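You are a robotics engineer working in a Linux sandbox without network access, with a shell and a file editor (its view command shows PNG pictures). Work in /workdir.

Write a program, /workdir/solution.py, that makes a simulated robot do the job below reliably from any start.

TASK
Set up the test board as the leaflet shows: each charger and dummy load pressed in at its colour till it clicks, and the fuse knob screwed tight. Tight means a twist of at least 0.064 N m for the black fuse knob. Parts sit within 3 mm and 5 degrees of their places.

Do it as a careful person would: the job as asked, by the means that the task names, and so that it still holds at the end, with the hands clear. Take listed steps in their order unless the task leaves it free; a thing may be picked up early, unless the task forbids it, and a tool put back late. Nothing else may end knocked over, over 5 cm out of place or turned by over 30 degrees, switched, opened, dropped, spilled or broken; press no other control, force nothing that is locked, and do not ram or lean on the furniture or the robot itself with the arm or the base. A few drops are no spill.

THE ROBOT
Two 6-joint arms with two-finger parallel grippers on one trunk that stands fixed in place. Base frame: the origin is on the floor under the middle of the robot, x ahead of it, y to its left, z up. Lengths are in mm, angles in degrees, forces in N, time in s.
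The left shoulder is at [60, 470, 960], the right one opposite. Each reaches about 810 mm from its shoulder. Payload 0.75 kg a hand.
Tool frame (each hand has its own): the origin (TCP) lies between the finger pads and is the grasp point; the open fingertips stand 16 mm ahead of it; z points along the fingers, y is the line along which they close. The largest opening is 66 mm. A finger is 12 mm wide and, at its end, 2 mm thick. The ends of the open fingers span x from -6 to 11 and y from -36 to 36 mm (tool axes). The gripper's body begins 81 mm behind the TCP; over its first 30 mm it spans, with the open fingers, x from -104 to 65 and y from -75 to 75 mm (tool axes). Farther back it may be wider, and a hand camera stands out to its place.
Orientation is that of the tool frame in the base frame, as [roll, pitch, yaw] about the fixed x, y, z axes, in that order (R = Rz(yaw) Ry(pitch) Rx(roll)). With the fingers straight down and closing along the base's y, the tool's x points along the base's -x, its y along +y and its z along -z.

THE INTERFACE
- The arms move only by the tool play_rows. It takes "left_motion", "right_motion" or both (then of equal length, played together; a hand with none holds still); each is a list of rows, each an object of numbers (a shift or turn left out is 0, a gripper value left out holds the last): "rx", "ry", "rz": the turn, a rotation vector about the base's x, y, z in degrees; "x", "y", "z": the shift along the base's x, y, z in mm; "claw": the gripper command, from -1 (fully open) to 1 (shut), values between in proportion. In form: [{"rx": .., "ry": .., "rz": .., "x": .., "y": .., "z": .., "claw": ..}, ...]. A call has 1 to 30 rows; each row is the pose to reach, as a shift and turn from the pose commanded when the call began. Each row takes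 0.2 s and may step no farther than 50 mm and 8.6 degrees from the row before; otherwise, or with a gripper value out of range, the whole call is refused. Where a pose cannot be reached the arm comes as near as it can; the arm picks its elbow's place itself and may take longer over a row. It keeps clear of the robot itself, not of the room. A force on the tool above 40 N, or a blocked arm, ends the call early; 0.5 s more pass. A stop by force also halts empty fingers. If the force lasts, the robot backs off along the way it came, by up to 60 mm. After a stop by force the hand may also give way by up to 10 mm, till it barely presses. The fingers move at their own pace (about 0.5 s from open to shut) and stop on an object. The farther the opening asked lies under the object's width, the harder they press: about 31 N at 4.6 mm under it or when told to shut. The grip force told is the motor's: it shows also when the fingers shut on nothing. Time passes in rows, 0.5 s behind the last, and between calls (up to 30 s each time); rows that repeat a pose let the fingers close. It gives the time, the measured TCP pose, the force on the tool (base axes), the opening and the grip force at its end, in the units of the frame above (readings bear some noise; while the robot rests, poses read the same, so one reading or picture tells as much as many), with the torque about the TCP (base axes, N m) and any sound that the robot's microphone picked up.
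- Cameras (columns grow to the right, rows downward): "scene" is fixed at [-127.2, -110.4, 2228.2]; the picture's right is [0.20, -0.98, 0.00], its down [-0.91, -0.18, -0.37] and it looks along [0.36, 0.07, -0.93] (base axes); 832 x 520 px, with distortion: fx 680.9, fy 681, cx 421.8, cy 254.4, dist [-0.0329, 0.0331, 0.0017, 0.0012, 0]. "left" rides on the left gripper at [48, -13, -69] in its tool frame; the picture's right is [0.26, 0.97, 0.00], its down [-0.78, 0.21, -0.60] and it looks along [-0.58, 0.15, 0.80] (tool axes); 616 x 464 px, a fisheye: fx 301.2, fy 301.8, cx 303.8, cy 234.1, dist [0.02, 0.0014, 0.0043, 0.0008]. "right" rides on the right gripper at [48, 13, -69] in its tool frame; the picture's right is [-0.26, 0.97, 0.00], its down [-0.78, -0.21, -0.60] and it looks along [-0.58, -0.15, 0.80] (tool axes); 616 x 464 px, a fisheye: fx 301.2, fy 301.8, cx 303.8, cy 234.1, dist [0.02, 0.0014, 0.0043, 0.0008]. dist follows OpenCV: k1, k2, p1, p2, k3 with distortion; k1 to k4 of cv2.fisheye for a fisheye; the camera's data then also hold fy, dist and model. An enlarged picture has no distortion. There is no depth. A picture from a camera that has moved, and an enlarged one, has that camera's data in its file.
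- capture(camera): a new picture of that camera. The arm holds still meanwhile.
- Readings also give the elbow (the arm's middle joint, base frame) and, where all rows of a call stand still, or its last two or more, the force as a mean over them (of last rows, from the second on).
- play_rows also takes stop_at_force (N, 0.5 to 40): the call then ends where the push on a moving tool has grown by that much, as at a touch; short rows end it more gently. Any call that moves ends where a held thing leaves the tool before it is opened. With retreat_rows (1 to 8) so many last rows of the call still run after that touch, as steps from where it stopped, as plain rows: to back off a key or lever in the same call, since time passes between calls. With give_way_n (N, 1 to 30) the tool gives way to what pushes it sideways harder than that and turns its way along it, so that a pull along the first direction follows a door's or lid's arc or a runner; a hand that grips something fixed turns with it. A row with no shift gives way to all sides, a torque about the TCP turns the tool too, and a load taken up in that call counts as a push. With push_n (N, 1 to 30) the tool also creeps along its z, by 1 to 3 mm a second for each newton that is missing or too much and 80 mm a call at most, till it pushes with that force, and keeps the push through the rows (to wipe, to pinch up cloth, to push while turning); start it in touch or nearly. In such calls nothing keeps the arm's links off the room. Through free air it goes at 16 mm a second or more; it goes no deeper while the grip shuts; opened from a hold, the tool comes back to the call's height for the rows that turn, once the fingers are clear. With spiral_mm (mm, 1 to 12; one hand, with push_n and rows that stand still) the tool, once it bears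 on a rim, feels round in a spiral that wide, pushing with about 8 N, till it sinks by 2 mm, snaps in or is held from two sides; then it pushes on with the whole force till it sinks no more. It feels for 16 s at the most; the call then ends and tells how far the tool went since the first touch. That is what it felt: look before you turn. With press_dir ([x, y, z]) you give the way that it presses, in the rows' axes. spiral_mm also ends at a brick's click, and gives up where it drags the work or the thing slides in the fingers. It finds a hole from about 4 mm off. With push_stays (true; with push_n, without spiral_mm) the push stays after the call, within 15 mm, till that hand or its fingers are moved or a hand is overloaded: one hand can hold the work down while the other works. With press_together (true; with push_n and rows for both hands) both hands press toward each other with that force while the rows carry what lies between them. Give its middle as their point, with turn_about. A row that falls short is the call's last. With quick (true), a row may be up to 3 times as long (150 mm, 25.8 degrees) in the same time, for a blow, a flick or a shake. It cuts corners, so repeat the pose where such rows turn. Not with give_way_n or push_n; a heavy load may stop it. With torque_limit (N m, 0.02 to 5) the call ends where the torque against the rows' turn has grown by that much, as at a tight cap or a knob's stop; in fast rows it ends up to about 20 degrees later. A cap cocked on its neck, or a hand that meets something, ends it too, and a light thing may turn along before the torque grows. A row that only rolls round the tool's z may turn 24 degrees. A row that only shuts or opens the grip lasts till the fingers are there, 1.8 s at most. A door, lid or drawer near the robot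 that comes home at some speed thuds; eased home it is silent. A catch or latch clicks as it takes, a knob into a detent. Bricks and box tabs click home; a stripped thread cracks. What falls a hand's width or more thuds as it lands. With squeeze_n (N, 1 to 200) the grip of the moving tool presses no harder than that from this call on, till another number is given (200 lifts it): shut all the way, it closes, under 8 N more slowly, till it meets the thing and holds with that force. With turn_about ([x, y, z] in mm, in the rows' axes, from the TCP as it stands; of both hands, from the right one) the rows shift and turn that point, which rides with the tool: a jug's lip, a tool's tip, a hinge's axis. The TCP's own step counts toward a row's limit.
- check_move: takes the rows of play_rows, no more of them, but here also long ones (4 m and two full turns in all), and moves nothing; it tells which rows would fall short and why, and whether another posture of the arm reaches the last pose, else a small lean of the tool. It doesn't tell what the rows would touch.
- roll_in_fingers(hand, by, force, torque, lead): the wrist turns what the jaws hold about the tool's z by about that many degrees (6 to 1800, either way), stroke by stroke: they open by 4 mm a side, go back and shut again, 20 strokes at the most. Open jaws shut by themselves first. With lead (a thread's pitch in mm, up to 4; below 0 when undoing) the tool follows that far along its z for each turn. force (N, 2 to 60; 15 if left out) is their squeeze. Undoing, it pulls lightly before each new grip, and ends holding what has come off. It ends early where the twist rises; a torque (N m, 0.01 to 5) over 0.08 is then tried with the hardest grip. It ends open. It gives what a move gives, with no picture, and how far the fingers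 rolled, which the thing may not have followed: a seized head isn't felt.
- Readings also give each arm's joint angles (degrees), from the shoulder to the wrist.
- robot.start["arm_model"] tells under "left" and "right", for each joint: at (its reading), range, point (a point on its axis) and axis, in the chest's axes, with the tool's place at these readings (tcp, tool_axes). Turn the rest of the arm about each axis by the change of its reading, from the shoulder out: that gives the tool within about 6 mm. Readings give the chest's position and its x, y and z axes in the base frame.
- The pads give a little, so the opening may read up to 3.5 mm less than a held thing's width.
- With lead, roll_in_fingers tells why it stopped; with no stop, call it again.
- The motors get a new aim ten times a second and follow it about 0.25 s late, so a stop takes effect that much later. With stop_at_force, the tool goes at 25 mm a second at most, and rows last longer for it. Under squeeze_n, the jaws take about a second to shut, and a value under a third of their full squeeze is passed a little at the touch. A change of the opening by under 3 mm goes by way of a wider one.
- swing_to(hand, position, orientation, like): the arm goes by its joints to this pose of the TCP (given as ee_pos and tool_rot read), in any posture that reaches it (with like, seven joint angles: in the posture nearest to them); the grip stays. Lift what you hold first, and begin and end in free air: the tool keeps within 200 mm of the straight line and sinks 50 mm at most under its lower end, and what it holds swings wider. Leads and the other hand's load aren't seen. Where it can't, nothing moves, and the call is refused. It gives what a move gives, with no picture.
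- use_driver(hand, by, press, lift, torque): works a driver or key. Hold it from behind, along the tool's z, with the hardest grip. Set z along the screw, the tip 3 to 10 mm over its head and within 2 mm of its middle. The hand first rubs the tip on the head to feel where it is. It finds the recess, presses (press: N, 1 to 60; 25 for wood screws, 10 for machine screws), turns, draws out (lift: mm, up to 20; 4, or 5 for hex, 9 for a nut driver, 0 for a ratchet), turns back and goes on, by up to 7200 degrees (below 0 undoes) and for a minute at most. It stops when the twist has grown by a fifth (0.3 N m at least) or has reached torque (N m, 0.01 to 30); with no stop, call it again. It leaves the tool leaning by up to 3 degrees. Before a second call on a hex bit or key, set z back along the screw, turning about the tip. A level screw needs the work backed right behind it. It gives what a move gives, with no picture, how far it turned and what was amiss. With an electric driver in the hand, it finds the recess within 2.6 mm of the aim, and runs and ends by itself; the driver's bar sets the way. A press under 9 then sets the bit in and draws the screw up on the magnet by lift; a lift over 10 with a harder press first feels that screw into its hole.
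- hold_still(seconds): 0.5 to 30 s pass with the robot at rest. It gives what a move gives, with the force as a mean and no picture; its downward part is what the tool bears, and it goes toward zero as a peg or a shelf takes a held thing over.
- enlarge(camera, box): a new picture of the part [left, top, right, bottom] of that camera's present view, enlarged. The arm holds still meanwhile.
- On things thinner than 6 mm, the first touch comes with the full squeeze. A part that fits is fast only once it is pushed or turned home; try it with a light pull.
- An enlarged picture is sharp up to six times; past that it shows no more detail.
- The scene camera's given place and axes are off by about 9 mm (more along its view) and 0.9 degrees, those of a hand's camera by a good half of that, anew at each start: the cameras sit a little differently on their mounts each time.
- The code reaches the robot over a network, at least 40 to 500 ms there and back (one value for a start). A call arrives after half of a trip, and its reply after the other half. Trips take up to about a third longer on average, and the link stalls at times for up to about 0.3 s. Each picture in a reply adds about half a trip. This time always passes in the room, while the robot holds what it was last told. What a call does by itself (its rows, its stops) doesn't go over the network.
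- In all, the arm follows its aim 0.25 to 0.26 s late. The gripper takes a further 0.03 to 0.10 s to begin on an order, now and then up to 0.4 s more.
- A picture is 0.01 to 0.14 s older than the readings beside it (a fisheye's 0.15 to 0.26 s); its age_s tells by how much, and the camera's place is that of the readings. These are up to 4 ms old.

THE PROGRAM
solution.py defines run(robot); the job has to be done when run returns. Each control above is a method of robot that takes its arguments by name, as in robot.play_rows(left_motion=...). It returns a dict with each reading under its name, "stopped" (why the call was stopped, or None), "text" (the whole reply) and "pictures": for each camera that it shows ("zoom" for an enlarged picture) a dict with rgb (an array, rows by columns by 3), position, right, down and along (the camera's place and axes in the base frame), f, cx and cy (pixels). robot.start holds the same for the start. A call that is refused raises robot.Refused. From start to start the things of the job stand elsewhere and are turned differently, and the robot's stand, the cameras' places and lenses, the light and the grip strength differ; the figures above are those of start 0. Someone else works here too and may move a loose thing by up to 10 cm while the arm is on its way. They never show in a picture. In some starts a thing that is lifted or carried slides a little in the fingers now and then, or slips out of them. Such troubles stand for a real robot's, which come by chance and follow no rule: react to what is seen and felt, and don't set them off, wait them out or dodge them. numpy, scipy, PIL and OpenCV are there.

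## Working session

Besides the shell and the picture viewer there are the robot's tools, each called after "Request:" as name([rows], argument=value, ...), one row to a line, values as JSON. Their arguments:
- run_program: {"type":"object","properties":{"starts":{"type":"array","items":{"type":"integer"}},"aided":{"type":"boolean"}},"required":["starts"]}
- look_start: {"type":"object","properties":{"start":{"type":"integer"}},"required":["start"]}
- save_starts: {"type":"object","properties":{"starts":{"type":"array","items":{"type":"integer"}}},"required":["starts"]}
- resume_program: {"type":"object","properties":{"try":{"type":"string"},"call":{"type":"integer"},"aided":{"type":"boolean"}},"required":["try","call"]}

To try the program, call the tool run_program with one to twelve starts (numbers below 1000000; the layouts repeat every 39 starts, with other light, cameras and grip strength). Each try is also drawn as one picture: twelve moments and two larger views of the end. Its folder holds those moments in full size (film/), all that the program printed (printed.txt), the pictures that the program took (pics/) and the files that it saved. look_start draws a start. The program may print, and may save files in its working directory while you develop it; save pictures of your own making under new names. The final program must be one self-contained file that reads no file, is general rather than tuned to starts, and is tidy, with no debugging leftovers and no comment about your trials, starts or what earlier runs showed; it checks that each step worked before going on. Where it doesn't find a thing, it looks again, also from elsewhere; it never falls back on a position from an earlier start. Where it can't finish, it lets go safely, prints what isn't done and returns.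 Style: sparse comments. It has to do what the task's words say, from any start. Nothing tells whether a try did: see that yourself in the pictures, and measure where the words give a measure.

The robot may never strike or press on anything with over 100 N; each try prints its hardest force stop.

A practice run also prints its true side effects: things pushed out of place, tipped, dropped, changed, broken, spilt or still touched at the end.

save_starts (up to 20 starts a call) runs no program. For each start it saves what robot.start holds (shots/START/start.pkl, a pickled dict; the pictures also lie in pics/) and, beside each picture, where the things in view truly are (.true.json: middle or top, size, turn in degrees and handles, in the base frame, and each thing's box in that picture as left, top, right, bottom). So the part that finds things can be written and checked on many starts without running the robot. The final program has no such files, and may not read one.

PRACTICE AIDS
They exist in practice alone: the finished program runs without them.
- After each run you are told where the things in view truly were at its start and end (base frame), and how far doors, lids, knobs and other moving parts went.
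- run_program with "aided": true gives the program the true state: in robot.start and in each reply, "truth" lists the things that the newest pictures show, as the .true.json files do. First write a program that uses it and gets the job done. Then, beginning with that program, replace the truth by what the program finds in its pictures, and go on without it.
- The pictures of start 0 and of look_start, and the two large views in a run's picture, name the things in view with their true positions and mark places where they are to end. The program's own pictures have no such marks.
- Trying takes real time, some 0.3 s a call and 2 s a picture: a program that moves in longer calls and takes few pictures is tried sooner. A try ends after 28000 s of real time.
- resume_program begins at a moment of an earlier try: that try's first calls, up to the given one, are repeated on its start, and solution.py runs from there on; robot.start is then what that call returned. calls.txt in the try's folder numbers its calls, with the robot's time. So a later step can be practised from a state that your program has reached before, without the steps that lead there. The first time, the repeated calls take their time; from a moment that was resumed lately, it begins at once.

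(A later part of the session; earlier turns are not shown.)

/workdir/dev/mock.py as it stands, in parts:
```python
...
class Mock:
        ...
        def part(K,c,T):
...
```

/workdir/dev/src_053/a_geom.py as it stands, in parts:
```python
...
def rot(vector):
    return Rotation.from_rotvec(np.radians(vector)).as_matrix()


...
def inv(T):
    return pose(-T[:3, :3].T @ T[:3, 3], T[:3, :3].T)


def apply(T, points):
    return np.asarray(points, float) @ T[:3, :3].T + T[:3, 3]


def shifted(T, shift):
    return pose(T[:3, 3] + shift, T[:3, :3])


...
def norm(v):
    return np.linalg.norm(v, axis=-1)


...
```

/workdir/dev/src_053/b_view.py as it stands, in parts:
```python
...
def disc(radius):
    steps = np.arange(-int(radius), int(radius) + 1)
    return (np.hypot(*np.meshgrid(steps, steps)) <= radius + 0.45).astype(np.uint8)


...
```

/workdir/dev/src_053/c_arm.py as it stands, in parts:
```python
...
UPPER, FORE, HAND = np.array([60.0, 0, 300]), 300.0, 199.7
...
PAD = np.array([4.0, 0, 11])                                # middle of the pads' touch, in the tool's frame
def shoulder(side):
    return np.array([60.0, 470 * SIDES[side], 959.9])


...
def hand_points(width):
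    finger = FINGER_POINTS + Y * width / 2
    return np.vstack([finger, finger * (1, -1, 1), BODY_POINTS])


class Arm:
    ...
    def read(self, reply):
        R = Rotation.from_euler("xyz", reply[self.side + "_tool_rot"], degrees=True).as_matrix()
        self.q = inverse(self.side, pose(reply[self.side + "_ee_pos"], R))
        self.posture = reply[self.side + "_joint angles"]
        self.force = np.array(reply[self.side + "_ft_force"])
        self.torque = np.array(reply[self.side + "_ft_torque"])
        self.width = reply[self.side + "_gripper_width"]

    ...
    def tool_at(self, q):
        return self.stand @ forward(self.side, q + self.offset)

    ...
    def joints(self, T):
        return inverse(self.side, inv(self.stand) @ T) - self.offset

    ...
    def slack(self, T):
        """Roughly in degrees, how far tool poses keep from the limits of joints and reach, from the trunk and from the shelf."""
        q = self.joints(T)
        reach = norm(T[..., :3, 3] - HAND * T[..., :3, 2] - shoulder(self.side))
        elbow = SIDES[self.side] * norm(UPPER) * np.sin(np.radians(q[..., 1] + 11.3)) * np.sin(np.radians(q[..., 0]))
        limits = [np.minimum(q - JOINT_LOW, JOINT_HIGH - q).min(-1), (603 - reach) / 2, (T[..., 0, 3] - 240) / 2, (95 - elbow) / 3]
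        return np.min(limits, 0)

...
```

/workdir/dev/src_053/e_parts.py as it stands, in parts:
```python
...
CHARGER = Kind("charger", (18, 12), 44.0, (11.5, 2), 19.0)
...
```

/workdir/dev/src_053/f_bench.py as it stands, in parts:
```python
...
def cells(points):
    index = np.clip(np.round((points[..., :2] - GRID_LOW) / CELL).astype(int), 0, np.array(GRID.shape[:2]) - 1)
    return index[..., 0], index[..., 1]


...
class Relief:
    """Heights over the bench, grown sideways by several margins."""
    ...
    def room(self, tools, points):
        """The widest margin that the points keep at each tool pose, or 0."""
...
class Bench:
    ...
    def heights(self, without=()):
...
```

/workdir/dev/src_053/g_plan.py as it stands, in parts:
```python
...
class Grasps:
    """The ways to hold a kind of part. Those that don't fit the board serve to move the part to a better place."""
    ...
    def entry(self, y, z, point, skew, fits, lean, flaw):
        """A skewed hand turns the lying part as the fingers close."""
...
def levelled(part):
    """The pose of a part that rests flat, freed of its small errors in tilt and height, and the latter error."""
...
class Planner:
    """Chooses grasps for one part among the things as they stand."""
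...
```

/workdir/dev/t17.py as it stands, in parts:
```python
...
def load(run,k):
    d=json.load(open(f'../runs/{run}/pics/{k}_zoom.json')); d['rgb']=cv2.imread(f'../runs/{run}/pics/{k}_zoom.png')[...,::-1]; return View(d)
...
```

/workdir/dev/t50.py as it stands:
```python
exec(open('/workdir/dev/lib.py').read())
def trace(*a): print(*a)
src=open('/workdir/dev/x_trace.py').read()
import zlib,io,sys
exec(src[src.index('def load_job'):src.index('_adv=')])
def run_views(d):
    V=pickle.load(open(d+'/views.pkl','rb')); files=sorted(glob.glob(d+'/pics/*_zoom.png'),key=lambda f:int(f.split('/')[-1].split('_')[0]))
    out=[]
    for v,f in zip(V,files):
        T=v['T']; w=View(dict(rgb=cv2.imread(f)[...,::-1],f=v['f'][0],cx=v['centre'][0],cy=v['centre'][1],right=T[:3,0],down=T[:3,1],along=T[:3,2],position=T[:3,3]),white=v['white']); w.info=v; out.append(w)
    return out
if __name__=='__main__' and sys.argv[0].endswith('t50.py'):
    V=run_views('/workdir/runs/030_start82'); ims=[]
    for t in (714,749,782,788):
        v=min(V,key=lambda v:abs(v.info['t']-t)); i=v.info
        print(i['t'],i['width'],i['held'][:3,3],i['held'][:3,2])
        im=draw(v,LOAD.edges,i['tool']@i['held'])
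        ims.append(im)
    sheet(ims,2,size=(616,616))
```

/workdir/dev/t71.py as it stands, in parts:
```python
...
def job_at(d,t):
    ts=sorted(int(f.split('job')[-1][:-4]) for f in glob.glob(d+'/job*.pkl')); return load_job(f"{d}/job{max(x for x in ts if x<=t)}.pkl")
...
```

```bash
cd /workdir; grep -n -B14 -A14 "did not close on the blue" runs/052_start355/trace.txt | cut -c1-200; echo; grep -E " (tow|haul|found|STOP|TROUBLE|SOUND.*pop) " runs/052_start380/trace.txt | tail -30 | cut -c1-200; ls runs/052_start355/pics | head -60 | tr '\n' ' '; cat dev/picsheet.py
```

```text
83-486 plan 55 7.42 False
84-498 held white charger 0.94 103 [ 1.57 -0.49 -0.32] [ 0.32 -0.61 -0.05]
85-498 seat 1.00 226 [-1.34 -0.55 -0.88] [ 0.2 0.19 -0.03]
86-503 hover 0.68 [-2.16 -0.34 3.9 ] [ 67.76 17.72 131.07 -69.53 58.31 146.45]
87-505 in [ 0.82 0.31 -1.87]
88-507 down 8 [ 0.46 0.65 -6.46]
89-509 down 19.00 [ -0.18 1.52 -14.37]
90-512 SOUND ['heard: snap']
91-512 pressed 21 True
92-512 home True [ -0.35 0.28 -20.16]
93-518 --- advance wall 729 cpu 34
94-518 cost now 5.37
95-529 refined blue charger True (0.56 0.16)
96-538 gripped blue charger left 0.65 0.00 (44 44) [-25.9 60.71 57.01 39.36 19.95 -43.83]
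97:540 TROUBLE the fingers did not close on the blue charger
98-546 --- advance wall 755 cpu 35
99-559 TROUBLE there is no way to mount the blue charger
100-559 --- advance wall 775 cpu 37
101-559 cost now 5.37
102-559 TROUBLE there is no way to mount the blue charger
103-559 --- advance wall 776 cpu 37
104-559 cost now 5.37
105-559 TROUBLE there is no way to mount the blue charger
106-559 --- advance wall 776 cpu 38
107-559 cost now 5.37
108-559 TROUBLE there is no way to mount the blue charger
109-559 --- advance wall 777 cpu 38
110-559 cost now 5.37
111-559 TROUBLE there is no way to mount the blue charger

160 tow 31.91 red charger left 5 [623.23 125.32 795. ] [679.27 103.9 795. ] -0.67
174 haul [ 516.03 27.76 -138.04] [-1.69 1.13 0. ] [-0. -0. -3.] [ 5.56 -0.6 -2.65 0.99 -1.04 -0.43] 34.90 [-29.7 2.9 6.3] 30.50
177 STOP stopped in row 10 (left hand): the force on the tool passed its limit at 40 N (the readings are from after the stop); the commanded pose is now the measured one
177 haul [ 541.51 27.05 -143.13] [ 4.24 -2.35 -0. ] [-0.99 0.66 -3. ] [-0.04 -1.21 -0.94 0.23 -0.12 -0.36] 34.90 [15.7 -4.8 -0.5] 16.42
190 found [ 540.59 28.08 -143.09] (32.44 6.96)
229 tow 14.50 green charger right 11 [474.63 -33.97 795. ] [326.1 -54.88 795. ] -0.83
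253 TROUBLE the fingers did not get down around the green charger
268 found [ 539.72 28.52 -143.01] (31.56 6.88)
268 tow 14.73 green charger right 11 [473.85 -33.62 795. ] [326.06 -59.31 795. ] -0.83
294 haul [ 527.75 23.22 -144.08] [ 3.27 2.34 -0. ] [-0. -0. -3.] [ 5.03 -0.14 0.52 0. 2.78 0.62] 35.40 [32.4 14.7 3.6] 35.76
297 haul [ 493.12 10.53 -147.23] [-1.77 3.56 -0. ] [ 1.4 1.37 -3. ] [ 5.8 -0.47 1.64 0.08 2.28 0.64] 35.80 [29.2 9.4 3.6] 30.89
300 haul [ 459.43 0.15 -150.23] [-3.23 2.82 -0. ] [ 1.46 2.29 -3. ] [ 6.33 -0.38 1.75 0.17 2.43 0.57] 36.00 [28.9 7.1 3.7] 29.99
303 haul [ 425.96 -8.57 -153.11] [-3.82 1.89 -0. ] [ 1.03 2.85 -3. ] [ 6.73 -0.3 1.77 -0.04 2.63 0.64] 36.00 [29.3 6.3 3.6] 30.19
305 haul [ 404.89 -13.57 -154.86] [-1.6 1.56 -0. ] [ 0.35 3.12 -3. ] [ 6.93 -0.17 1.66 0.11 2.54 0.46] 36.10 [27.3 10.6 -6.2] 29.93
318 found [ 410.92 -13.9 -155.5 ] (106.11 19.37)
866 tow 6.05 green charger right 8 [332.98 -60.47 795. ] [436.68 -43.95 795. ] -0.83
888 haul [ 428.85 -10.25 -153.72] [-9.72 0.16 -0. ] [0. 0. 0.] [-4.64 -1.2 -3.52 0.16 -1.68 0.45] 35.00 [-28.2 -13.9 -0.2] 31.44
896 haul [ 470.58 2.62 -149.91] [-5.93 0.03 -0. ] [-2.24 -1.02 0. ] [-4.08 -1.07 -3.31 0.1 -1.8 -0.02] 35.00 [-29.8 -15.9 1.9] 33.83
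902 STOP stopped in row 28 (right hand): the force on the tool passed its limit at 40 N (the readings are from after the stop); the commanded pose is now the measured one
902 haul [ 501.26 12.29 -146.57] [ 5.02 1.69 -0. ] [-3.71 -1.8 0. ] [ 0.13 -1.02 -1.24 0.02 0.32 0.15] 35.00 [9.1 4. 0.6] 9.96
922 found [ 500.93 9.72 -147.7 ] (20.20 11.57)
000_left.json 000_left.png 000_right.json 000_right.png 000_scene.json 000_scene.png 006_zoom.json 006_zoom.png 009_zoom.json 009_zoom.png 013_zoom.json 013_zoom.png 015_zoom.json 015_zoom.png 018_zoom.json 018_zoom.png 021_zoom.json 021_zoom.png 024_zoom.json 024_zoom.png 027_zoom.json 027_zoom.png 030_zoom.json 030_zoom.png 035_zoom.json 035_zoom.png 038_zoom.json 038_zoom.png 040_zoom.json 040_zoom.png 044_zoom.json 044_zoom.png 047_zoom.json 047_zoom.png 050_zoom.json 050_zoom.png 052_zoom.json 052_zoom.png 056_zoom.json 056_zoom.png 060_zoom.json 060_zoom.png 071_zoom.json 071_zoom.png 110_zoom.json 110_zoom.png 114_zoom.json 114_zoom.png 124_zoom.json 124_zoom.png 159_zoom.json 159_zoom.png 177_zoom.json 177_zoom.png 181_zoom.json 181_zoom.png 190_zoom.json 190_zoom.png 205_zoom.json 205_zoom.png # picsheet.py RUN t1 t2 ... : the zoom pictures taken nearest to these robot times
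import sys,cv2,numpy as np,glob
d=sys.argv[1]; ims=[]
times=[float(l.split()[1]) for l in open(d+'/calls.txt') if 'enlarge' in l]
files=sorted(glob.glob(d+'/pics/*_zoom.png'),key=lambda f:int(f.split('/')[-1].split('_')[0]))
for n in sys.argv[2:]:
    k=int(np.argmin(np.abs(np.array(times)-float(n))))
    im=cv2.imread(files[k]); s=410/max(im.shape); im=cv2.resize(im,None,fx=s,fy=s,interpolation=cv2.INTER_AREA)
    out=np.zeros((410,410,3),np.uint8); out[:im.shape[0],:im.shape[1]]=im; cv2.putText(out,n,(5,20),0,0.7,(255,0,255),2); ims.append(out)
while len(ims)%3 and len(ims)>3: ims.append(0*ims[0])
cv2.imwrite('/workdir/v/a.png',np.vstack([np.hstack(ims[i:i+3]) for i in range(0,len(ims),3)]))
```

```bash
cd /workdir; sed -n 60,160p dev/src/g_plan.py; grep -h " haul " runs/052*/trace.txt | awk '$1>750{print int($NF)}' | sort -n | uniq -c | tr '\n' ';'; grep -c pop runs/052*/trace.txt
```

```text
        """For each wanted grasp of a part at T: the merit, tool pose and opening of the best way to apply it."""
        chosen = np.nonzero(wanted)[0]
        tools = T @ self.turns @ (self.taking if taking else self.holding)[chosen, None]
        merit, opening = rate(arm, tools, (self.span if taking else self.width)[chosen, None], relief)
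        if near is not None:
            merit -= 1.5 * norm(norm(tools[..., :3, :3] - near[:3, :3]))
        out = np.full(len(wanted), -np.inf), np.zeros((len(wanted), 4, 4)), np.zeros(len(wanted))
        for whole, values in zip(out, (merit, tools, opening)):
            whole[chosen] = values[np.arange(len(chosen)), merit.argmax(1)]
        return out


@dataclass
class Plan:
    """How to take a part; onward rates each grasp for what follows, which may be a stopover on the bench."""
    merit: float
    arm: Arm = None
    grasp: int = 0
    tool: np.ndarray = None
    opening: float = 0.0
    onward: np.ndarray = None
    stopover: np.ndarray = None


def levelled(part):
    """The pose of a part that rests flat, freed of its small errors in tilt and height, and the latter error."""
    T, k = part.T, np.abs(part.T[2, :3]).argmax()
    if abs(T[2, k]) > 0.997:
        T = turned(T, turn_onto(T[:3, k] * np.sign(T[2, k]), Z), apply(T, part.kind.middle))
    low = apply(T, part.kind.hull)[:, 2].min() - TABLE
    error = Z * low * (abs(low) < 4 and not part.sunk)
    return shifted(T, -error), error


class Planner:
    """Chooses grasps for one part among the things as they stand."""

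    def __init__(self, bench, arms, part, near=None):
        self.bench, self.arms, self.part, self.grasps = bench, arms, part, bench.grasps[part.kind]
        self.relief = Relief(bench.heights([part]), above=1.5)
        T, self.error = levelled(part)
        self.picks = {arm: self.grasps.merits(arm, T, self.relief, self.grasps.lean >= 0, True, near) for arm in arms}

    def seats(self, arm):
        return self.grasps.merits(arm, self.bench.board @ self.part.seat, self.relief, self.grasps.fits)[0]

    def best(self, arm, onward, stopover=None):
        merit, tools, openings = self.picks[arm]
        total = merit + onward + self.grasps.quality - self.bench.misses.get((self.part, arm), 0)
        k = total.argmax()
        return Plan(total[k], arm, k, shifted(tools[k], self.error), openings[k], onward, stopover)

    def direct(self):
        return max((self.best(arm, self.seats(arm)) for arm in self.arms), key=lambda plan: plan.merit)

    def stopovers(self, random, count, clearance, upright=False):
        """Poses in which the part would rest well clear of everything else."""
        kind = self.part.kind
        free = ndimage.distance_transform_edt(self.relief.layers[..., 0] < TABLE + 4) * CELL
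        free[(GRID[..., 0] < 280) | (GRID[..., 0] > 640) | (np.abs(GRID[..., 1]) > 480)] = 0
        spots = GRID[free >= min(clearance, free.max() - 8)]
        for spot in spots[random.integers(len(spots), size=count)]:
            axis = Z if upright else Y if kind is not KNOB and random.random() < 0.3 else X
            R = spin(2, random.uniform(0, 360)) @ rot(90 * axis)
            yield pose(spot - R @ kind.middle + Z * (R[2] @ kind.middle - (kind.hull @ R[2]).min()), R)

    def indirect(self, random):
        """The best way to lay the part down so that it can then be taken to the board."""
        grasps, best = self.grasps, Plan(-np.inf)
        takers = [arm for arm in self.arms if self.picks[arm][0].max() > -np.inf]
        seats = {arm: self.seats(arm) for arm in self.arms}
        for clearance in (60, 60, 52, 46, 40) if takers else ():
            for T in self.stopovers(random, 80 if self.part.kind is KNOB else 160, clearance):
                later = max((grasps.merits(arm, T, self.relief, seats[arm] > -np.inf)[0] + seats[arm] + grasps.quality).max()
                            for arm in self.arms)
                for arm in takers if later > -np.inf else []:
                    laying = grasps.merits(arm, T, self.relief, self.picks[arm][0] > -np.inf)[0]
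                    best = max(best, self.best(arm, laying + 1.5 * later, T), key=lambda plan: plan.merit)
            if best.merit > -np.inf:
                break
        return best

    def target(self, arm, poses, turn_cost=0.5):
        """The best of the poses for the part as the arm now holds it, with the opening to let go of it; or None."""
        poses = (np.array(poses)[:, None] @ self.grasps.turns).reshape(-1, 4, 4)
        tools = poses @ inv(arm.held)
        merit, opening = rate(arm, tools, np.array(arm.span), self.relief)
        k = np.argmax(merit - turn_cost * norm(norm(tools[:, :3, :3] - arm.tool[:3, :3])))
        return (poses[k], opening[k]) if merit[k] > -np.inf else None


def screwing_tools(turns):
    """Upright tool poses over the knob, in the board's frame; at no turn the hand's taller side faces the loads."""
    return np.array([pose(FUSE + Z * 21, spin(2, turn) @ rot(X * 180)) for turn in turns])
      1 9;      1 11;      1 12;      2 13;      1 14;      1 15;      2 16;      1 18;      2 21;      1 22;      4 23;      3 24;      7 25;      7 26;      5 27;      7 28;      2 29;      5 30;     10 31;      1 32;      6 33;      3 34;      1 35;      4 36;      1 37;runs/052_start355/trace.txt:0
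runs/052_start359/trace.txt:1
runs/052_start365/trace.txt:0
runs/052_start369/trace.txt:0
runs/052_start372/trace.txt:0
runs/052_start377/trace.txt:0
runs/052_start380/trace.txt:0
runs/052_start383/trace.txt:0
```

```bash
cd /workdir/dev; python3 picsheet.py ../runs/052_start355 529 552 558; grep -B6 -A5 pop ../runs/052_start359/trace.txt | cut -c1-180; cat > t124.py <<'E'
exec(open('/workdir/dev/t71.py').read().split("if sys.argv[0]")[0])
import pickle
trace=lambda *a:None
d='/workdir/runs/052_start355'
job=job_at(d,518); b=job.bench; part=b.parts[2]; arm=job.arms[0]; g=b.grasps[CHARGER]
print(part.T, apply(part.T,CHARGER.middle))
P=pickle.load(open(d+'/plays.pkl','rb'))
for r in P:
    if 528<=r['t']<=546:
        T=arm.tool_at(r['q']); L=inv(part.T)@T
        print(r['t'],r['who'][:3],'pad in part',apply(L,PAD),'z',L[:3,2],'y',L[:3,1],'force',r['force'],'tipz',apply(T,hand_points(58))[:,2].min())
pl=Planner(b,job.arms,part); m,tools,op=pl.picks[arm]
for k in np.argsort(-(m+g.quality))[:14]:
    if m[k]>-np.inf: print(k,'merit %.2f q %.2f'%(m[k],g.quality[k]),'lean',g.lean[k],'w',g.width[k],g.span[k],op[k],'pad',apply(g.taking[k],PAD),'y',g.taking[k][:3,1],'slack %.1f'%arm.slack(tools[k]),'tilt %.0f'%np.degrees(np.arccos(-tools[k][2,2])))
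E
python3 t124.py | cut -c1-220
```

```text
739 hover 0.96 [-0.03 -0.38 3.9 ] [ 62.06 57.23 41.77 -35.29 45.76 49.83]
740 in [ 0.69 0.52 -0.52]
742 down 6.50 [-0.07 0.59 -2.79]
744 SOUND ['heard: snap']
744 pressed 17 True
744 home True [-0.54 1.04 -6.68]
746 SOUND ['heard: pop']
748 SOUND ['heard: snap']
750 --- advance wall 1105 cpu 47
750 cost now 9.00
757 refined black knob True (0.33 1.64)
765 gripped black knob right 0.95 24.70 (26 26) [24.42 49.89 76.54 54.15 31.32 96.82]
[[  0.98  -0.01  -0.2  718.27]
 [ -0.2    0.    -0.98 220.6 ]
 [  0.01   1.     0.   761.27]
 [  0.     0.     0.     1.  ]] [713.93 199.03 761.34]
529 ['follow', 'go', 'travel'] pad in part [-52.28  59.67  17.99] z [ 0.73 -0.68 -0.01] y [-0.01  0.01 -1.  ] force [-7.2  3.5  4.5] tipz 811.6692786337695
532 ['follow', 'go', 'move'] pad in part [ 1.34 53.43 21.32] z [ 0.74 -0.67 -0.  ] y [-0.01 -0.   -1.  ] force [-12.4   5.8   3.5] tipz 805.7758076741375
533 ['follow', 'go', 'move'] pad in part [ 0.3  42.15 20.99] z [ 0.74 -0.68 -0.  ] y [-0.01 -0.   -1.  ] force [ 0.2 -0.4  2.7] tipz 794.4956244023053
535 ['follow', 'go', 'move'] pad in part [ 0.24 12.69 20.32] z [ 0.74 -0.68 -0.01] y [-0.01  0.   -1.  ] force [-9.2  5.5  4.5] tipz 765.1137434929498
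537 ['follow', 'go', 'settle'] pad in part [-0.09 11.43 22.03] z [ 0.74 -0.67  0.  ] y [ 0. -0. -1.] force [ 4.8 -3.8  0.6] tipz 763.7817471279672
538 ['grip', 'take', 'fetch'] pad in part [ 0.24 11.5  21.69] z [ 0.74 -0.67  0.  ] y [-0.01 -0.01 -1.  ] force [ 1.9 -1.9 -0.4] tipz 763.6100340302269
540 ['grip', 'take', 'fetch'] pad in part [-1.23  9.17 22.08] z [ 0.74 -0.67  0.01] y [ 0.   -0.01 -1.  ] force [ 1.5 -2.  -0.2] tipz 761.3277662271206
542 ['follow', 'recover', '_rc'] pad in part [-3.5  13.98 21.81] z [ 0.73 -0.68  0.  ] y [ 0. -0. -1.] force [ 9.6 -5.8 -7.6] tipz 766.2473378512311
544 ['follow', 'recover', '_rc'] pad in part [-3.92 32.01 22.84] z [ 0.73 -0.68  0.01] y [ 0.01 -0.   -1.  ] force [13.7 -7.1 -5.5] tipz 784.2383049106818
546 ['follow', 'recover', '_rc'] pad in part [-2.73 57.38 22.15] z [ 0.73 -0.68  0.01] y [ 0.01 -0.   -1.  ] force [-0.4 -0.5 -5.9] tipz 809.6826072274021
900 merit 3.40 q -1.40 lean 90 w 44 44 58.0 pad [ 0.   11.33 22.  ] y [0. 0. 1.] slack 7.0 tilt 42
909 merit 3.31 q -1.40 lean 90 w 44 44 58.0 pad [ 0.   11.33 22.  ] y [ 0.  0. -1.] slack 6.1 tilt 42
945 merit 3.07 q -1.40 lean 90 w 44 44 58.0 pad [ 0.   11.67 22.  ] y [ 0.  0. -1.] slack 6.8 tilt 48
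903 merit 3.60 q -2.07 lean 90 w 44 44 58.0 pad [-8.   11.33 22.  ] y [0. 0. 1.] slack 9.0 tilt 42
912 merit 3.51 q -2.07 lean 90 w 44 44 58.0 pad [-8.   11.33 22.  ] y [ 0.  0. -1.] slack 8.1 tilt 42
867 merit 3.46 q -2.07 lean 90 w 44 44 58.0 pad [-8.   10.94 22.  ] y [0. 0. 1.] slack 5.5 tilt 35
864 merit 2.67 q -1.40 lean 90 w 44 44 58.0 pad [ 0.   10.94 22.  ] y [0. 0. 1.] slack 2.9 tilt 35
951 merit 3.03 q -2.07 lean 90 w 44 44 58.0 pad [ 8.   11.67 22.  ] y [ 0.  0. -1.] slack 6.4 tilt 48
876 merit 2.97 q -2.07 lean 90 w 44 44 58.0 pad [-8.   10.94 22.  ] y [ 0.  0. -1.] slack 3.9 tilt 35
906 merit 2.96 q -2.07 lean 90 w 44 44 58.0 pad [ 8.   11.33 22.  ] y [0. 0. 1.] slack 4.9 tilt 42
948 merit 2.81 q -2.07 lean 90 w 44 44 58.0 pad [-8.   11.67 22.  ] y [ 0.  0. -1.] slack 5.4 tilt 48
915 merit 2.60 q -2.07 lean 90 w 44 44 58.0 pad [ 8.   11.33 22.  ] y [ 0.  0. -1.] slack 3.7 tilt 42
910 merit 3.39 q -3.07 lean 90 w 44 52 66.0 pad [ 0.   11.33 22.  ] y [ 0.26  0.   -0.97] slack 6.9 tilt 42
942 merit 1.89 q -2.07 lean 90 w 44 44 58.0 pad [ 8.   11.67 22.  ] y [0. 0. 1.] slack 6.9 tilt 48
```

View /workdir/v/a.png

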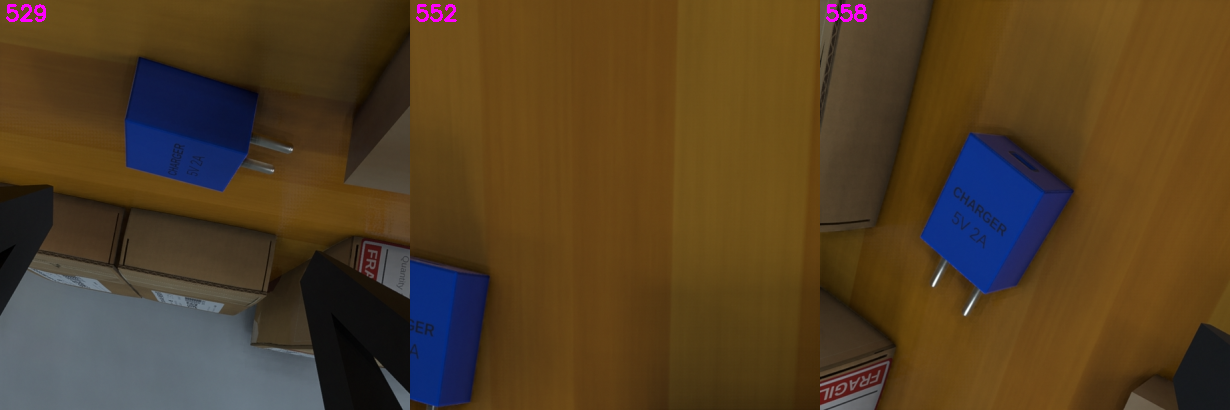

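```bash
cd /workdir/dev; cat > t125.py <<'E'
exec(open('/workdir/dev/t71.py').read().split("if sys.argv[0]")[0])
trace=lambda *a:None
d='/workdir/runs/052_start355'
job=job_at(d,559); b=job.bench; part=b.parts[2]; arm=job.arms[0]; g=Grasps(CHARGER)
print(part.T, apply(part.T,CHARGER.middle), b.clutter, arm.offset)
T,_=levelled(part)
for cl in (35,105):
  b.clutter=cl; b.ground=None; rel=Relief(b.heights([part]),above=1.5)
  for lean in (42,48,52,55,58,61,64):
    for aside in (0,-8,-13):
      for flip in (1,-1):
        e=g.entry(Z*flip,rot(Z*lean)@-Y,np.array([aside,9+lean/18,22]),0,False,90,0)
        for tn in g.turns:
          for s in (1,):
            tool=T@tn@e[1]
            if tool[2,2]<0 and tool[0,2]>0 and (cl==35 or arm.slack(tool)>0):
                print(cl,lean,aside,flip,'q',arm.joints(tool).round(0),'up',arm.joints(shifted(tool,Z*45)).round(0),'slack %.1f %.1f'%(arm.slack(tool),arm.slack(shifted(tool,Z*45))),'reach %.0f'%norm(tool[:3,3]-HAND*tool[:3,2]-shoulder('left')),'room',rel.room(tool[None],hand_points(58)))
E
python3 t125.py | cut -c1-220
```

```text
[[  0.97  -0.01  -0.23 789.71]
 [ -0.23  -0.    -0.97 251.45]
 [  0.01   1.    -0.   761.29]
 [  0.     0.     0.     1.  ]] [784.73 230.02 761.19] 35 [ 0.44 -0.18  0.07 -2.89 -1.92 -1.09]
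35 42 0 1 q [-20.  82.  11.   9.  47. 172.] up [-20.  78.  11.   9.  51. 173.] slack -12.8 -12.8 reach 621 room [10]
35 42 0 -1 q [-20.  81.  11.   9.  48.  -8.] up [-20.  77.  11.   9.  52.  -7.] slack -12.8 -12.8 reach 627 room [10]
35 42 -8 1 q [-20.  82.  11.   9.  47. 172.] up [-20.  78.  11.   9.  51. 172.] slack -12.8 -12.8 reach 613 room [10]
35 42 -8 -1 q [-20.  81.  11.   9.  48.  -8.] up [-20.  77.  11.   9.  52.  -7.] slack -12.8 -12.8 reach 619 room [10]
35 42 -13 1 q [-20.  82.  11.   9.  47. 172.] up [-20.  78.  11.   9.  51. 172.] slack -12.8 -12.8 reach 608 room [10]
35 42 -13 -1 q [-20.  81.  11.   9.  48.  -8.] up [-20.  77.  11.   9.  52.  -7.] slack -12.8 -12.8 reach 614 room [10]
35 48 0 1 q [-20.  83.  11.  11.  40. 170.] up [-20.  76.  18.  11.  41. 171.] slack -14.3 -6.9 reach 607 room [0]
35 48 0 -1 q [-20.  83.  11.  11.  40.  -9.] up [-20.  79.  11.  10.  45.  -9.] slack -13.7 -12.8 reach 612 room [0]
35 48 -8 1 q [-20.  75.  29.  14.  31. 168.] up [-20.  69.  31.  13.  34. 169.] slack -5.8 -0.6 reach 599 room [0]
35 48 -8 -1 q [-20.  78.  21.  12.  36. -11.] up [-20.  72.  24.  12.  38. -10.] slack -9.1 -3.4 reach 604 room [0]
35 48 -13 1 q [-20.  72.  34.  15.  28. 166.] up [-20.  67.  36.  14.  32. 168.] slack -3.2 0.4 reach 594 room [0]
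35 48 -13 -1 q [-20.  74.  29.  13.  32. -12.] up [-20.  69.  30.  13.  35. -11.] slack -5.2 0.0 reach 599 room [0]
35 52 0 1 q [-20.  76.  29.  16.  26. 165.] up [-20.  70.  32.  15.  29. 166.] slack -6.7 -0.9 reach 599 room [0]
35 52 0 -1 q [-20.  78.  22.  15.  30. -13.] up [-20.  72.  26.  14.  32. -12.] slack -9.3 -3.1 reach 603 room [0]
35 52 -8 1 q [-20.  72.  37.  19.  22. 162.] up [-20.  66.  39.  17.  25. 164.] slack -2.9 2.6 reach 591 room [0]
35 52 -8 -1 q [-20.  73.  33.  17.  25. -16.] up [-20.  68.  35.  16.  28. -14.] slack -4.2 1.3 reach 595 room [0]
35 52 -13 1 q [-20.  70.  41.  21.  20. 160.] up [-20.  65.  43.  18.  23. 163.] slack -1.0 4.4 reach 586 room [0]
35 52 -13 -1 q [-20.  71.  37.  19.  22. -18.] up [-20.  66.  39.  17.  26. -16.] slack -2.0 3.3 reach 590 room [0]
35 55 0 1 q [-20.  74.  35.  22.  20. 159.] up [-20.  68.  38.  20.  22. 162.] slack -4.8 1.0 reach 593 room [0]
35 55 0 -1 q [-20.  75.  31.  20.  22. -18.] up [-20.  69.  34.  18.  25. -16.] slack -6.1 -0.2 reach 597 room [0]
35 55 -8 1 q [-20.  71.  41.  27.  17. 154.] up [-20.  65.  44.  23.  19. 159.] slack -1.7 3.9 reach 586 room [0]
35 55 -8 -1 q [-20.  71.  38.  24.  19. -22.] up [-20.  66.  40.  20.  22. -19.] slack -2.5 3.1 reach 589 room [0]
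35 55 -13 1 q [-20.  69.  44.  30.  15. 151.] up [-20.  63.  47.  25.  18. 156.] slack -0.1 3.9 reach 581 room [0]
35 55 -13 -1 q [-20.  70.  42.  26.  17. -25.] up [-20.  64.  44.  22.  20. -21.] slack -0.7 4.8 reach 584 room [0]
35 58 0 1 q [-20.  73.  39.  32.  14. 149.] up [-20.  67.  42.  27.  17. 154.] slack -3.8 2.2 reach 589 room [0]
35 58 0 -1 q [-20.  73.  36.  28.  16. -27.] up [-20.  68.  39.  24.  19. -22.] slack -4.4 1.4 reach 592 room [0]
35 58 -8 1 q [-20.  70.  44.  41.  12. 140.] up [-20.  64.  47.  32.  14. 149.] slack -2.2 0.3 reach 581 room [0]
35 58 -8 -1 q [-20.  70.  42.  35.  13. -34.] up [-20.  65.  45.  28.  16. -27.] slack -1.5 2.0 reach 584 room [0]
35 58 -13 1 q [-20.  69.  47.  48.  11. 133.] up [-21.  63.  50.  36.  13. 145.] slack -3.4 -0.9 reach 576 room [0]
35 58 -13 -1 q [-20.  69.  45.  41.  12. -40.] up [-20.  63.  48.  32.  15. -31.] slack -2.1 0.6 reach 579 room [0]
35 61 0 1 q [-20.  72.  42.  53.  10. 128.] up [-20.  66.  45.  41.  12. 140.] slack -4.0 -2.0 reach 585 room [0]
35 61 0 -1 q [-20.  73.  40.  44.  11. -43.] up [-20.  67.  43.  35.  13. -34.] slack -3.6 -0.5 reach 588 room [0]
35 61 -8 1 q [-20.  70.  47.  71.   9. 110.] up [-21.  64.  50.  52.  10. 129.] slack -5.3 -3.8 reach 577 room [0]
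35 61 -8 -1 q [-20.  70.  45.  60.   9. -58.] up [-20.  64.  48.  44.  11. -43.] slack -4.6 -2.6 reach 580 room [0]
35 61 -13 1 q [-21.  68.  50.  85.   8.  96.] up [-21.  63.  53.  61.   9. 120.] slack -5.7 -4.6 reach 572 room [0]
35 61 -13 -1 q [-21.  68.  48.  71.   9. -70.] up [-21.  63.  51.  51.  10. -50.] slack -5.3 -3.6 reach 575 room [0]
35 64 0 1 q [-20.  72.  44.  92.   8.  89.] up [-20.  66.  48.  71.   9. 111.] slack -5.7 -5.2 reach 581 room [0]
35 64 0 -1 q [-20.  72.  42.  79.   8. -77.] up [-20.  66.  46.  59.  10. -58.] slack -5.5 -4.4 reach 584 room [0]
35 64 -8 1 q [-21.  70.  49. 114.   9.  67.] up [-21.  64.  52.  91.   8.  91.] slack -5.1 -5.6 reach 574 room [0]
35 64 -8 -1 q [ -21.   70.   47.  103.    8. -101.] up [-21.  64.  51.  77.   9. -76.] slack -5.5 -5.4 reach 576 room [0]
35 64 -13 1 q [-21.  69.  52. 124.  10.  57.] up [-21.  63.  55. 102.   9.  79.] slack -4.4 -5.4 reach 569 room [0]
35 64 -13 -1 q [ -21.   68.   50.  115.    9. -114.] up [-21.  62.  53.  89.   8. -88.] slack -5.1 -5.5 reach 571 room [0]
```

```bash
cd /workdir; grep -H "gripped.*(44 " runs/0{37,40,45,46,47,49,50,51,52}*/trace.txt | cut -c6-170; echo; grep -H -B1 -E "did not close|no longer where" runs/0{37,40,46,47,49,50,51,52}*/trace.txt | grep -v "^--" | grep -v TROUBLE| cut -c6-150; echo; grep -H "refined" runs/0{37,40,46,47,49,50,51,52}*/trace.txt | awk -F'[( )]' '{ if ($(NF-2)>15) print}' | cut -c6-150; grep -E "blue" runs/052_start355/trace.txt | head -4
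```

```text
037_start195/trace.txt:414 gripped white charger left 0.73 42.90 (44 44) [ 5.91 15.61 130.93 1.34 31.9 100.09]
037_start198/trace.txt:306 gripped white charger left 0.82 43.20 (44 44) [-19.14 31.25 104.75 23.78 48.8 56.03]
037_start198/trace.txt:416 gripped yellow charger left 0.90 43.20 (44 44) [ -6.6 39.99 84.74 -1.78 53.1 -113.39]
037_start198/trace.txt:499 gripped blue charger left 0.39 42.90 (44 44) [-23.41 61.03 49.79 7.94 31.6 -16.33]
037_start200/trace.txt:474 gripped red charger left 0.41 42.90 (44 44) [ -36.63 35.38 113.92 115.86 26.52 -145.57]
037_start201/trace.txt:413 gripped blue charger left 0.65 42.90 (44 44) [-24.13 64.39 47.22 44.34 47.48 102.69]
040_start204/trace.txt:342 gripped green charger left 0.41 43.10 (44 44) [ -30.15 29.82 104.68 -2.54 47.16 -123.08]
040_start205/trace.txt:573 gripped blue charger left 0.38 42.90 (44 44) [ -23.21 59.46 48.46 -14.62 55.41 -153.22]
040_start208/trace.txt:474 gripped white charger left 0.71 43.10 (44 44) [ -0.11 27.92 110.98 -31.26 46.66 115.71]
040_start208/trace.txt:600 gripped blue charger left 0.39 43.30 (44 44) [-17.21 51.74 63.41 5.59 47.86 -17.89]
040_start212/trace.txt:661 gripped blue charger left 0.17 43.10 (44 44) [ -28.32 56.18 52.63 0.96 69.86 -117.23]
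040_start213/trace.txt:538 gripped blue charger left 0.90 43.10 (44 52) [ -13.3 64.49 46.68 -33.5 38.47 -123.99]
045_start218/trace.txt:1617 gripped green charger left 0.50 42.80 (44 44) [ -33.18 42.95 78.64 1.24 59.01 -110.62]
045_start218/trace.txt:1752 gripped blue charger left 1.04 43.00 (44 44) [ -31.11 50.89 62.94 1.76 66.27 -100.72]
045_start219/trace.txt:465 gripped blue charger left 1.00 42.70 (44 44) [-19.36 58.08 51.34 13.74 53.91 145.5 ]
045_start223/trace.txt:756 gripped yellow charger left 0.66 43.40 (44 44) [-8.38 40.74 83.47 -0.91 57.75 66.22]
045_start225/trace.txt:1266 gripped blue charger left 0.78 43.00 (44 44) [ -13.57 62.1 48.61 -19.45 40.21 -146.26]
046_start227/trace.txt:441 gripped green charger left 1.00 43.10 (44 44) [-46.25 47.54 78.77 4.91 88.54 4.19]
046_start245/trace.txt:437 gripped yellow charger left 0.33 43.40 (44 44) [ -4.32 36.23 92.28 -6.82 52.04 -97.03]
047_start238/trace.txt:344 gripped white charger left 0.63 42.80 (44 44) [-3.33 48.7 67.36 3.37 65.59 94.09]
047_start238/trace.txt:473 gripped blue charger left 0.34 42.90 (44 44) [-25.44 63.03 48.89 23.78 30.03 -27.28]
047_start242/trace.txt:334 gripped red charger left 0.64 43.20 (44 52) [-37.98 29.35 129.87 139.89 31.98 17.15]
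047_start242/trace.txt:533 gripped blue charger left 0.58 43.10 (44 44) [-24.68 42.31 97.61 87.68 33.93 57.77]
047_start249/trace.txt:217 gripped red charger left 0.76 42.60 (44 44) [-32.81 43.88 78.96 -9.05 35.7 11.27]
047_start249/trace.txt:516 gripped yellow charger left 0.59 42.90 (44 44) [-5.86 62.01 40.7 -2.75 76.04 89.15]
047_start260/trace.txt:473 gripped blue charger left 0.51 43.10 (44 44) [-19.68 65.47 44.16 29.43 30.38 -40.41]
049_start277/trace.txt:391 gripped white charger left 0.66 42.60 (44 44) [-3.15 49.22 66.4 2.85 66.34 94.72]
049_start277/trace.txt:493 gripped blue charger left 0.46 42.70 (44 44) [-25.37 63.38 47.86 22.4 31. -25.24]
049_start291/trace.txt:414 gripped blue charger left 1.00 43.00 (44 52) [ -13.4 65.04 45.2 -32.53 39.4 -124.2 ]
049_start299/trace.txt:560 gripped blue charger left 0.64 43.00 (44 44) [-19.62 66.91 41.72 28.54 31.99 141.07]
049_start311/trace.txt:490 gripped yellow charger left 0.15 43.20 (44 44) [ 1.05 44.73 77.48 -25.59 61.83 114.74]
050_start335/trace.txt:259 gripped green charger left 0.39 43.10 (44 44) [-34.05 43.84 77.19 1.37 59.78 66.95]
050_start336/trace.txt:475 gripped blue charger left 0.80 43.10 (44 44) [-19.25 58.44 50.93 13.32 54.06 146.63]
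050_start340/trace.txt:391 gripped yellow charger left 0.20 42.90 (44 44) [-8.26 40.43 83.66 -0.5 57.37 66.42]
051_start316/trace.txt:484 gripped blue charger left 0.88 42.70 (44 44) [-25.34 63.17 48.65 22.29 29.68 -26.28]
051_start316/trace.txt:600 gripped white charger left 0.95 42.70 (44 44) [-2.91 49.76 65.04 3.12 67.19 93.67]
051_start320/trace.txt:364 gripped red charger left 0.46 42.70 (44 44) [-28.24 63.08 45.94 0.2 106.75 -3.14]
051_start320/trace.txt:545 gripped blue charger left 0.59 42.80 (44 44) [ -22.69 41.56 93.65 70.32 31.62 -102.89]
051_start330/trace.txt:387 gripped blue charger left 0.89 42.90 (44 52) [ -13.44 64.31 47.08 -33.23 38.14 -124.69]
051_start338/trace.txt:536 gripped blue charger left 0.45 43.00 (44 44) [-19.87 64.73 46.49 30.64 29.31 138.5 ]
052_start355/trace.txt:436 gripped white charger left 0.61 43.00 (44 44) [ -2.56 48.91 66.73 3.43 66.69 -85.55]
052_start355/trace.txt:538 gripped blue charger left 0.65 0.00 (44 44) [-25.9 60.71 57.01 39.36 19.95 -43.83]
052_start369/trace.txt:532 gripped blue charger left 1.14 42.80 (44 52) [ -13.42 63.44 48.65 -34.08 37.12 -123.48]
052_start377/trace.txt:521 gripped blue charger left 0.68 43.00 (44 44) [-19.79 65.69 42.53 28.59 32.53 -39.84]

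037_start195/trace.txt-706 refined red load False (0.00 0.00)
037_start195/trace.txt-722 refined red load False (0.00 0.00)
037_start195/trace.txt-743 refined red load False (0.00 0.00)
037_start195/trace.txt-758 refined red load False (0.00 0.00)
037_start200/trace.txt-828 refined red load False (0.00 0.00)
037_start201/trace.txt-442 refined blue charger False (0.00 0.00)
040_start207/trace.txt-195 refined red charger False (0.00 0.00)
040_start212/trace.txt-1130 refined black knob False (0.00 0.00)
047_start242/trace.txt-823 refined black knob False (0.00 0.00)
047_start249/trace.txt-246 refined red charger False (0.00 0.00)
049_start281/trace.txt-791 refined green load False (0.00 0.00)
049_start291/trace.txt-625 refined black knob False (0.00 0.00)
049_start291/trace.txt-757 refined black knob False (0.00 0.00)
049_start299/trace.txt-315 refined yellow charger False (0.00 0.00)
049_start307/trace.txt-341 refined red charger False (0.00 0.00)
050_start339/trace.txt-392 refined yellow charger False (0.00 0.00)
051_start326/trace.txt-470 refined yellow charger False (0.00 0.00)
052_start355/trace.txt-538 gripped blue charger left 0.65 0.00 (44 44) [-25.9 60.71 57.01 39.36 19.95 -43.83]
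052_start365/trace.txt-360 refined blue charger False (0.00 0.00)
052_start369/trace.txt-851 refined black knob False (0.00 0.00)

040_start216/trace.txt:1246 refined black knob True (17.80 179.79)
040_start216/trace.txt:1259 refined black knob True (18.47 179.71)
047_start242/trace.txt:478 refined yellow charger True (44.72 179.93)
047_start242/trace.txt:558 refined blue charger True (69.27 27.20)
047_start242/trace.txt:561 refined blue charger True (34.27 5.35)
047_start268/trace.txt:336 refined red charger True (44.40 179.75)
049_start311/trace.txt:245 refined white charger True (46.08 179.82)
049_start311/trace.txt:248 refined white charger True (43.71 179.78)
049_start311/trace.txt:358 refined white charger True (43.89 179.89)
050_start336/trace.txt:421 refined yellow charger True (41.44 179.54)
050_start340/trace.txt:335 refined white charger True (53.74 0.68)
050_start340/trace.txt:338 refined white charger True (25.80 0.78)
529 refined blue charger True (0.56 0.16)
538 gripped blue charger left 0.65 0.00 (44 44) [-25.9 60.71 57.01 39.36 19.95 -43.83]
540 TROUBLE the fingers did not close on the blue charger
559 TROUBLE there is no way to mount the blue charger
```

```bash
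cd /workdir/dev; cat > t126.py <<'E'
exec(open('/workdir/dev/t71.py').read().split("if sys.argv[0]")[0])
trace=lambda *a:None
d='/workdir/runs/052_start355'
job=job_at(d,559); b=job.bench; part=b.parts[2]; arm=job.arms[0]; g=Grasps(CHARGER)
T,_=levelled(part); H=b.heights([part])
for lean in (48,55):
  for flip in (1,-1):
    e=g.entry(Z*flip,rot(Z*lean)@-Y,np.array([-13,9+lean/18,22]),0,False,90,0); tool=T@e[1]
    hp=hand_points(58); P=apply(tool,hp); dz=P[:,2]-cv2.dilate(H,disc(1))[cells(P)]-1.5; bad=dz<0
    print(lean,flip,bad.sum(),hp[dz.argmin()],P[dz.argmin()],dz.min())
import pickle
st=pickle.load(open('/workdir/shots/4/start.pkl','rb')); print([ (j.get('range')) for j in st['arm_model']['left']['joints']] if 'joints' in st['arm_model']['left'] else st['arm_model']['left'])
E
python3 t126.py | cut -c1-600; grep -h SHORT ../runs/0{37,40,45,46,47,49,50}*/trace.txt | grep -v "\[\]" | cut -c1-260 | head -5
```

```text
48 1 2 [-105.    0.  -95.] [624.3  267.31 763.59] -13.975779919143747
48 -1 2 [ 70.  14. -62.] [679.38 268.88 773.47] -4.101862433457654
55 1 7 [-105.    0.  -95.] [626.6  266.77 745.57] -32.00041990154705
55 -1 7 [ 70.  14. -62.] [680.12 268.71 761.86] -15.704904396704592
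{'at': [39.67, 4.17, 0.0, 91.44, 0.01, 85.6, 39.44], 'range': [[-175.0, 175.0], [-104.0, 70.0], [0.0, 0.0], [2.0, 178.0], [-175.0, 175.0], [-105.0, 126.0], [-175.0, 175.0]], 'point': [[60.0, 470.0, -48.0], [60.0, 470.0, 0.0], [60.0, 470.0, 0.0], [122.5, 418.2, 294.9], [275.7, 291.1, 275.3], [352.3, 227.6, 265.6], [350.6, 229.0, 160.9]], 'axis': [[0.0, 0.0, -1.0], [0.6383, 0.7698, 0.0], [0.0, 0.0, 0.0], [0.6383, 0.7698, 0.0], [-0.7661, 0.6353, 0.0977], [0.6383, 0.7698, -0.0001], [0.0162, -0.0133, 0.9998]], 'slides': [False, False, False, False, False, False, False], 'tcp': [349.2, 230.2, 65.9],
1569 SHORT ['right hand out of reach, approached as far as the arm can: row 7 (row 7: joint 5 at its end (1 is at the shoulder); short by 14.0 mm and 0.0 degrees)']
1580 SHORT ['right hand out of reach, approached as far as the arm can: row 5 (row 5: the arm is stretched; short by 19.0 mm and 6.0 degrees)']
295 SHORT ['left hand out of reach, approached as far as the arm can: row 7 (row 7: joint 5 at its end (1 is at the shoulder); short by 6.0 mm and 1.0 degrees)']
371 SHORT ['left hand out of reach, approached as far as the arm can: row 7 (row 7: joint 2 at its end (1 is at the shoulder); short by 9.0 mm and 1.0 degrees)']
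```

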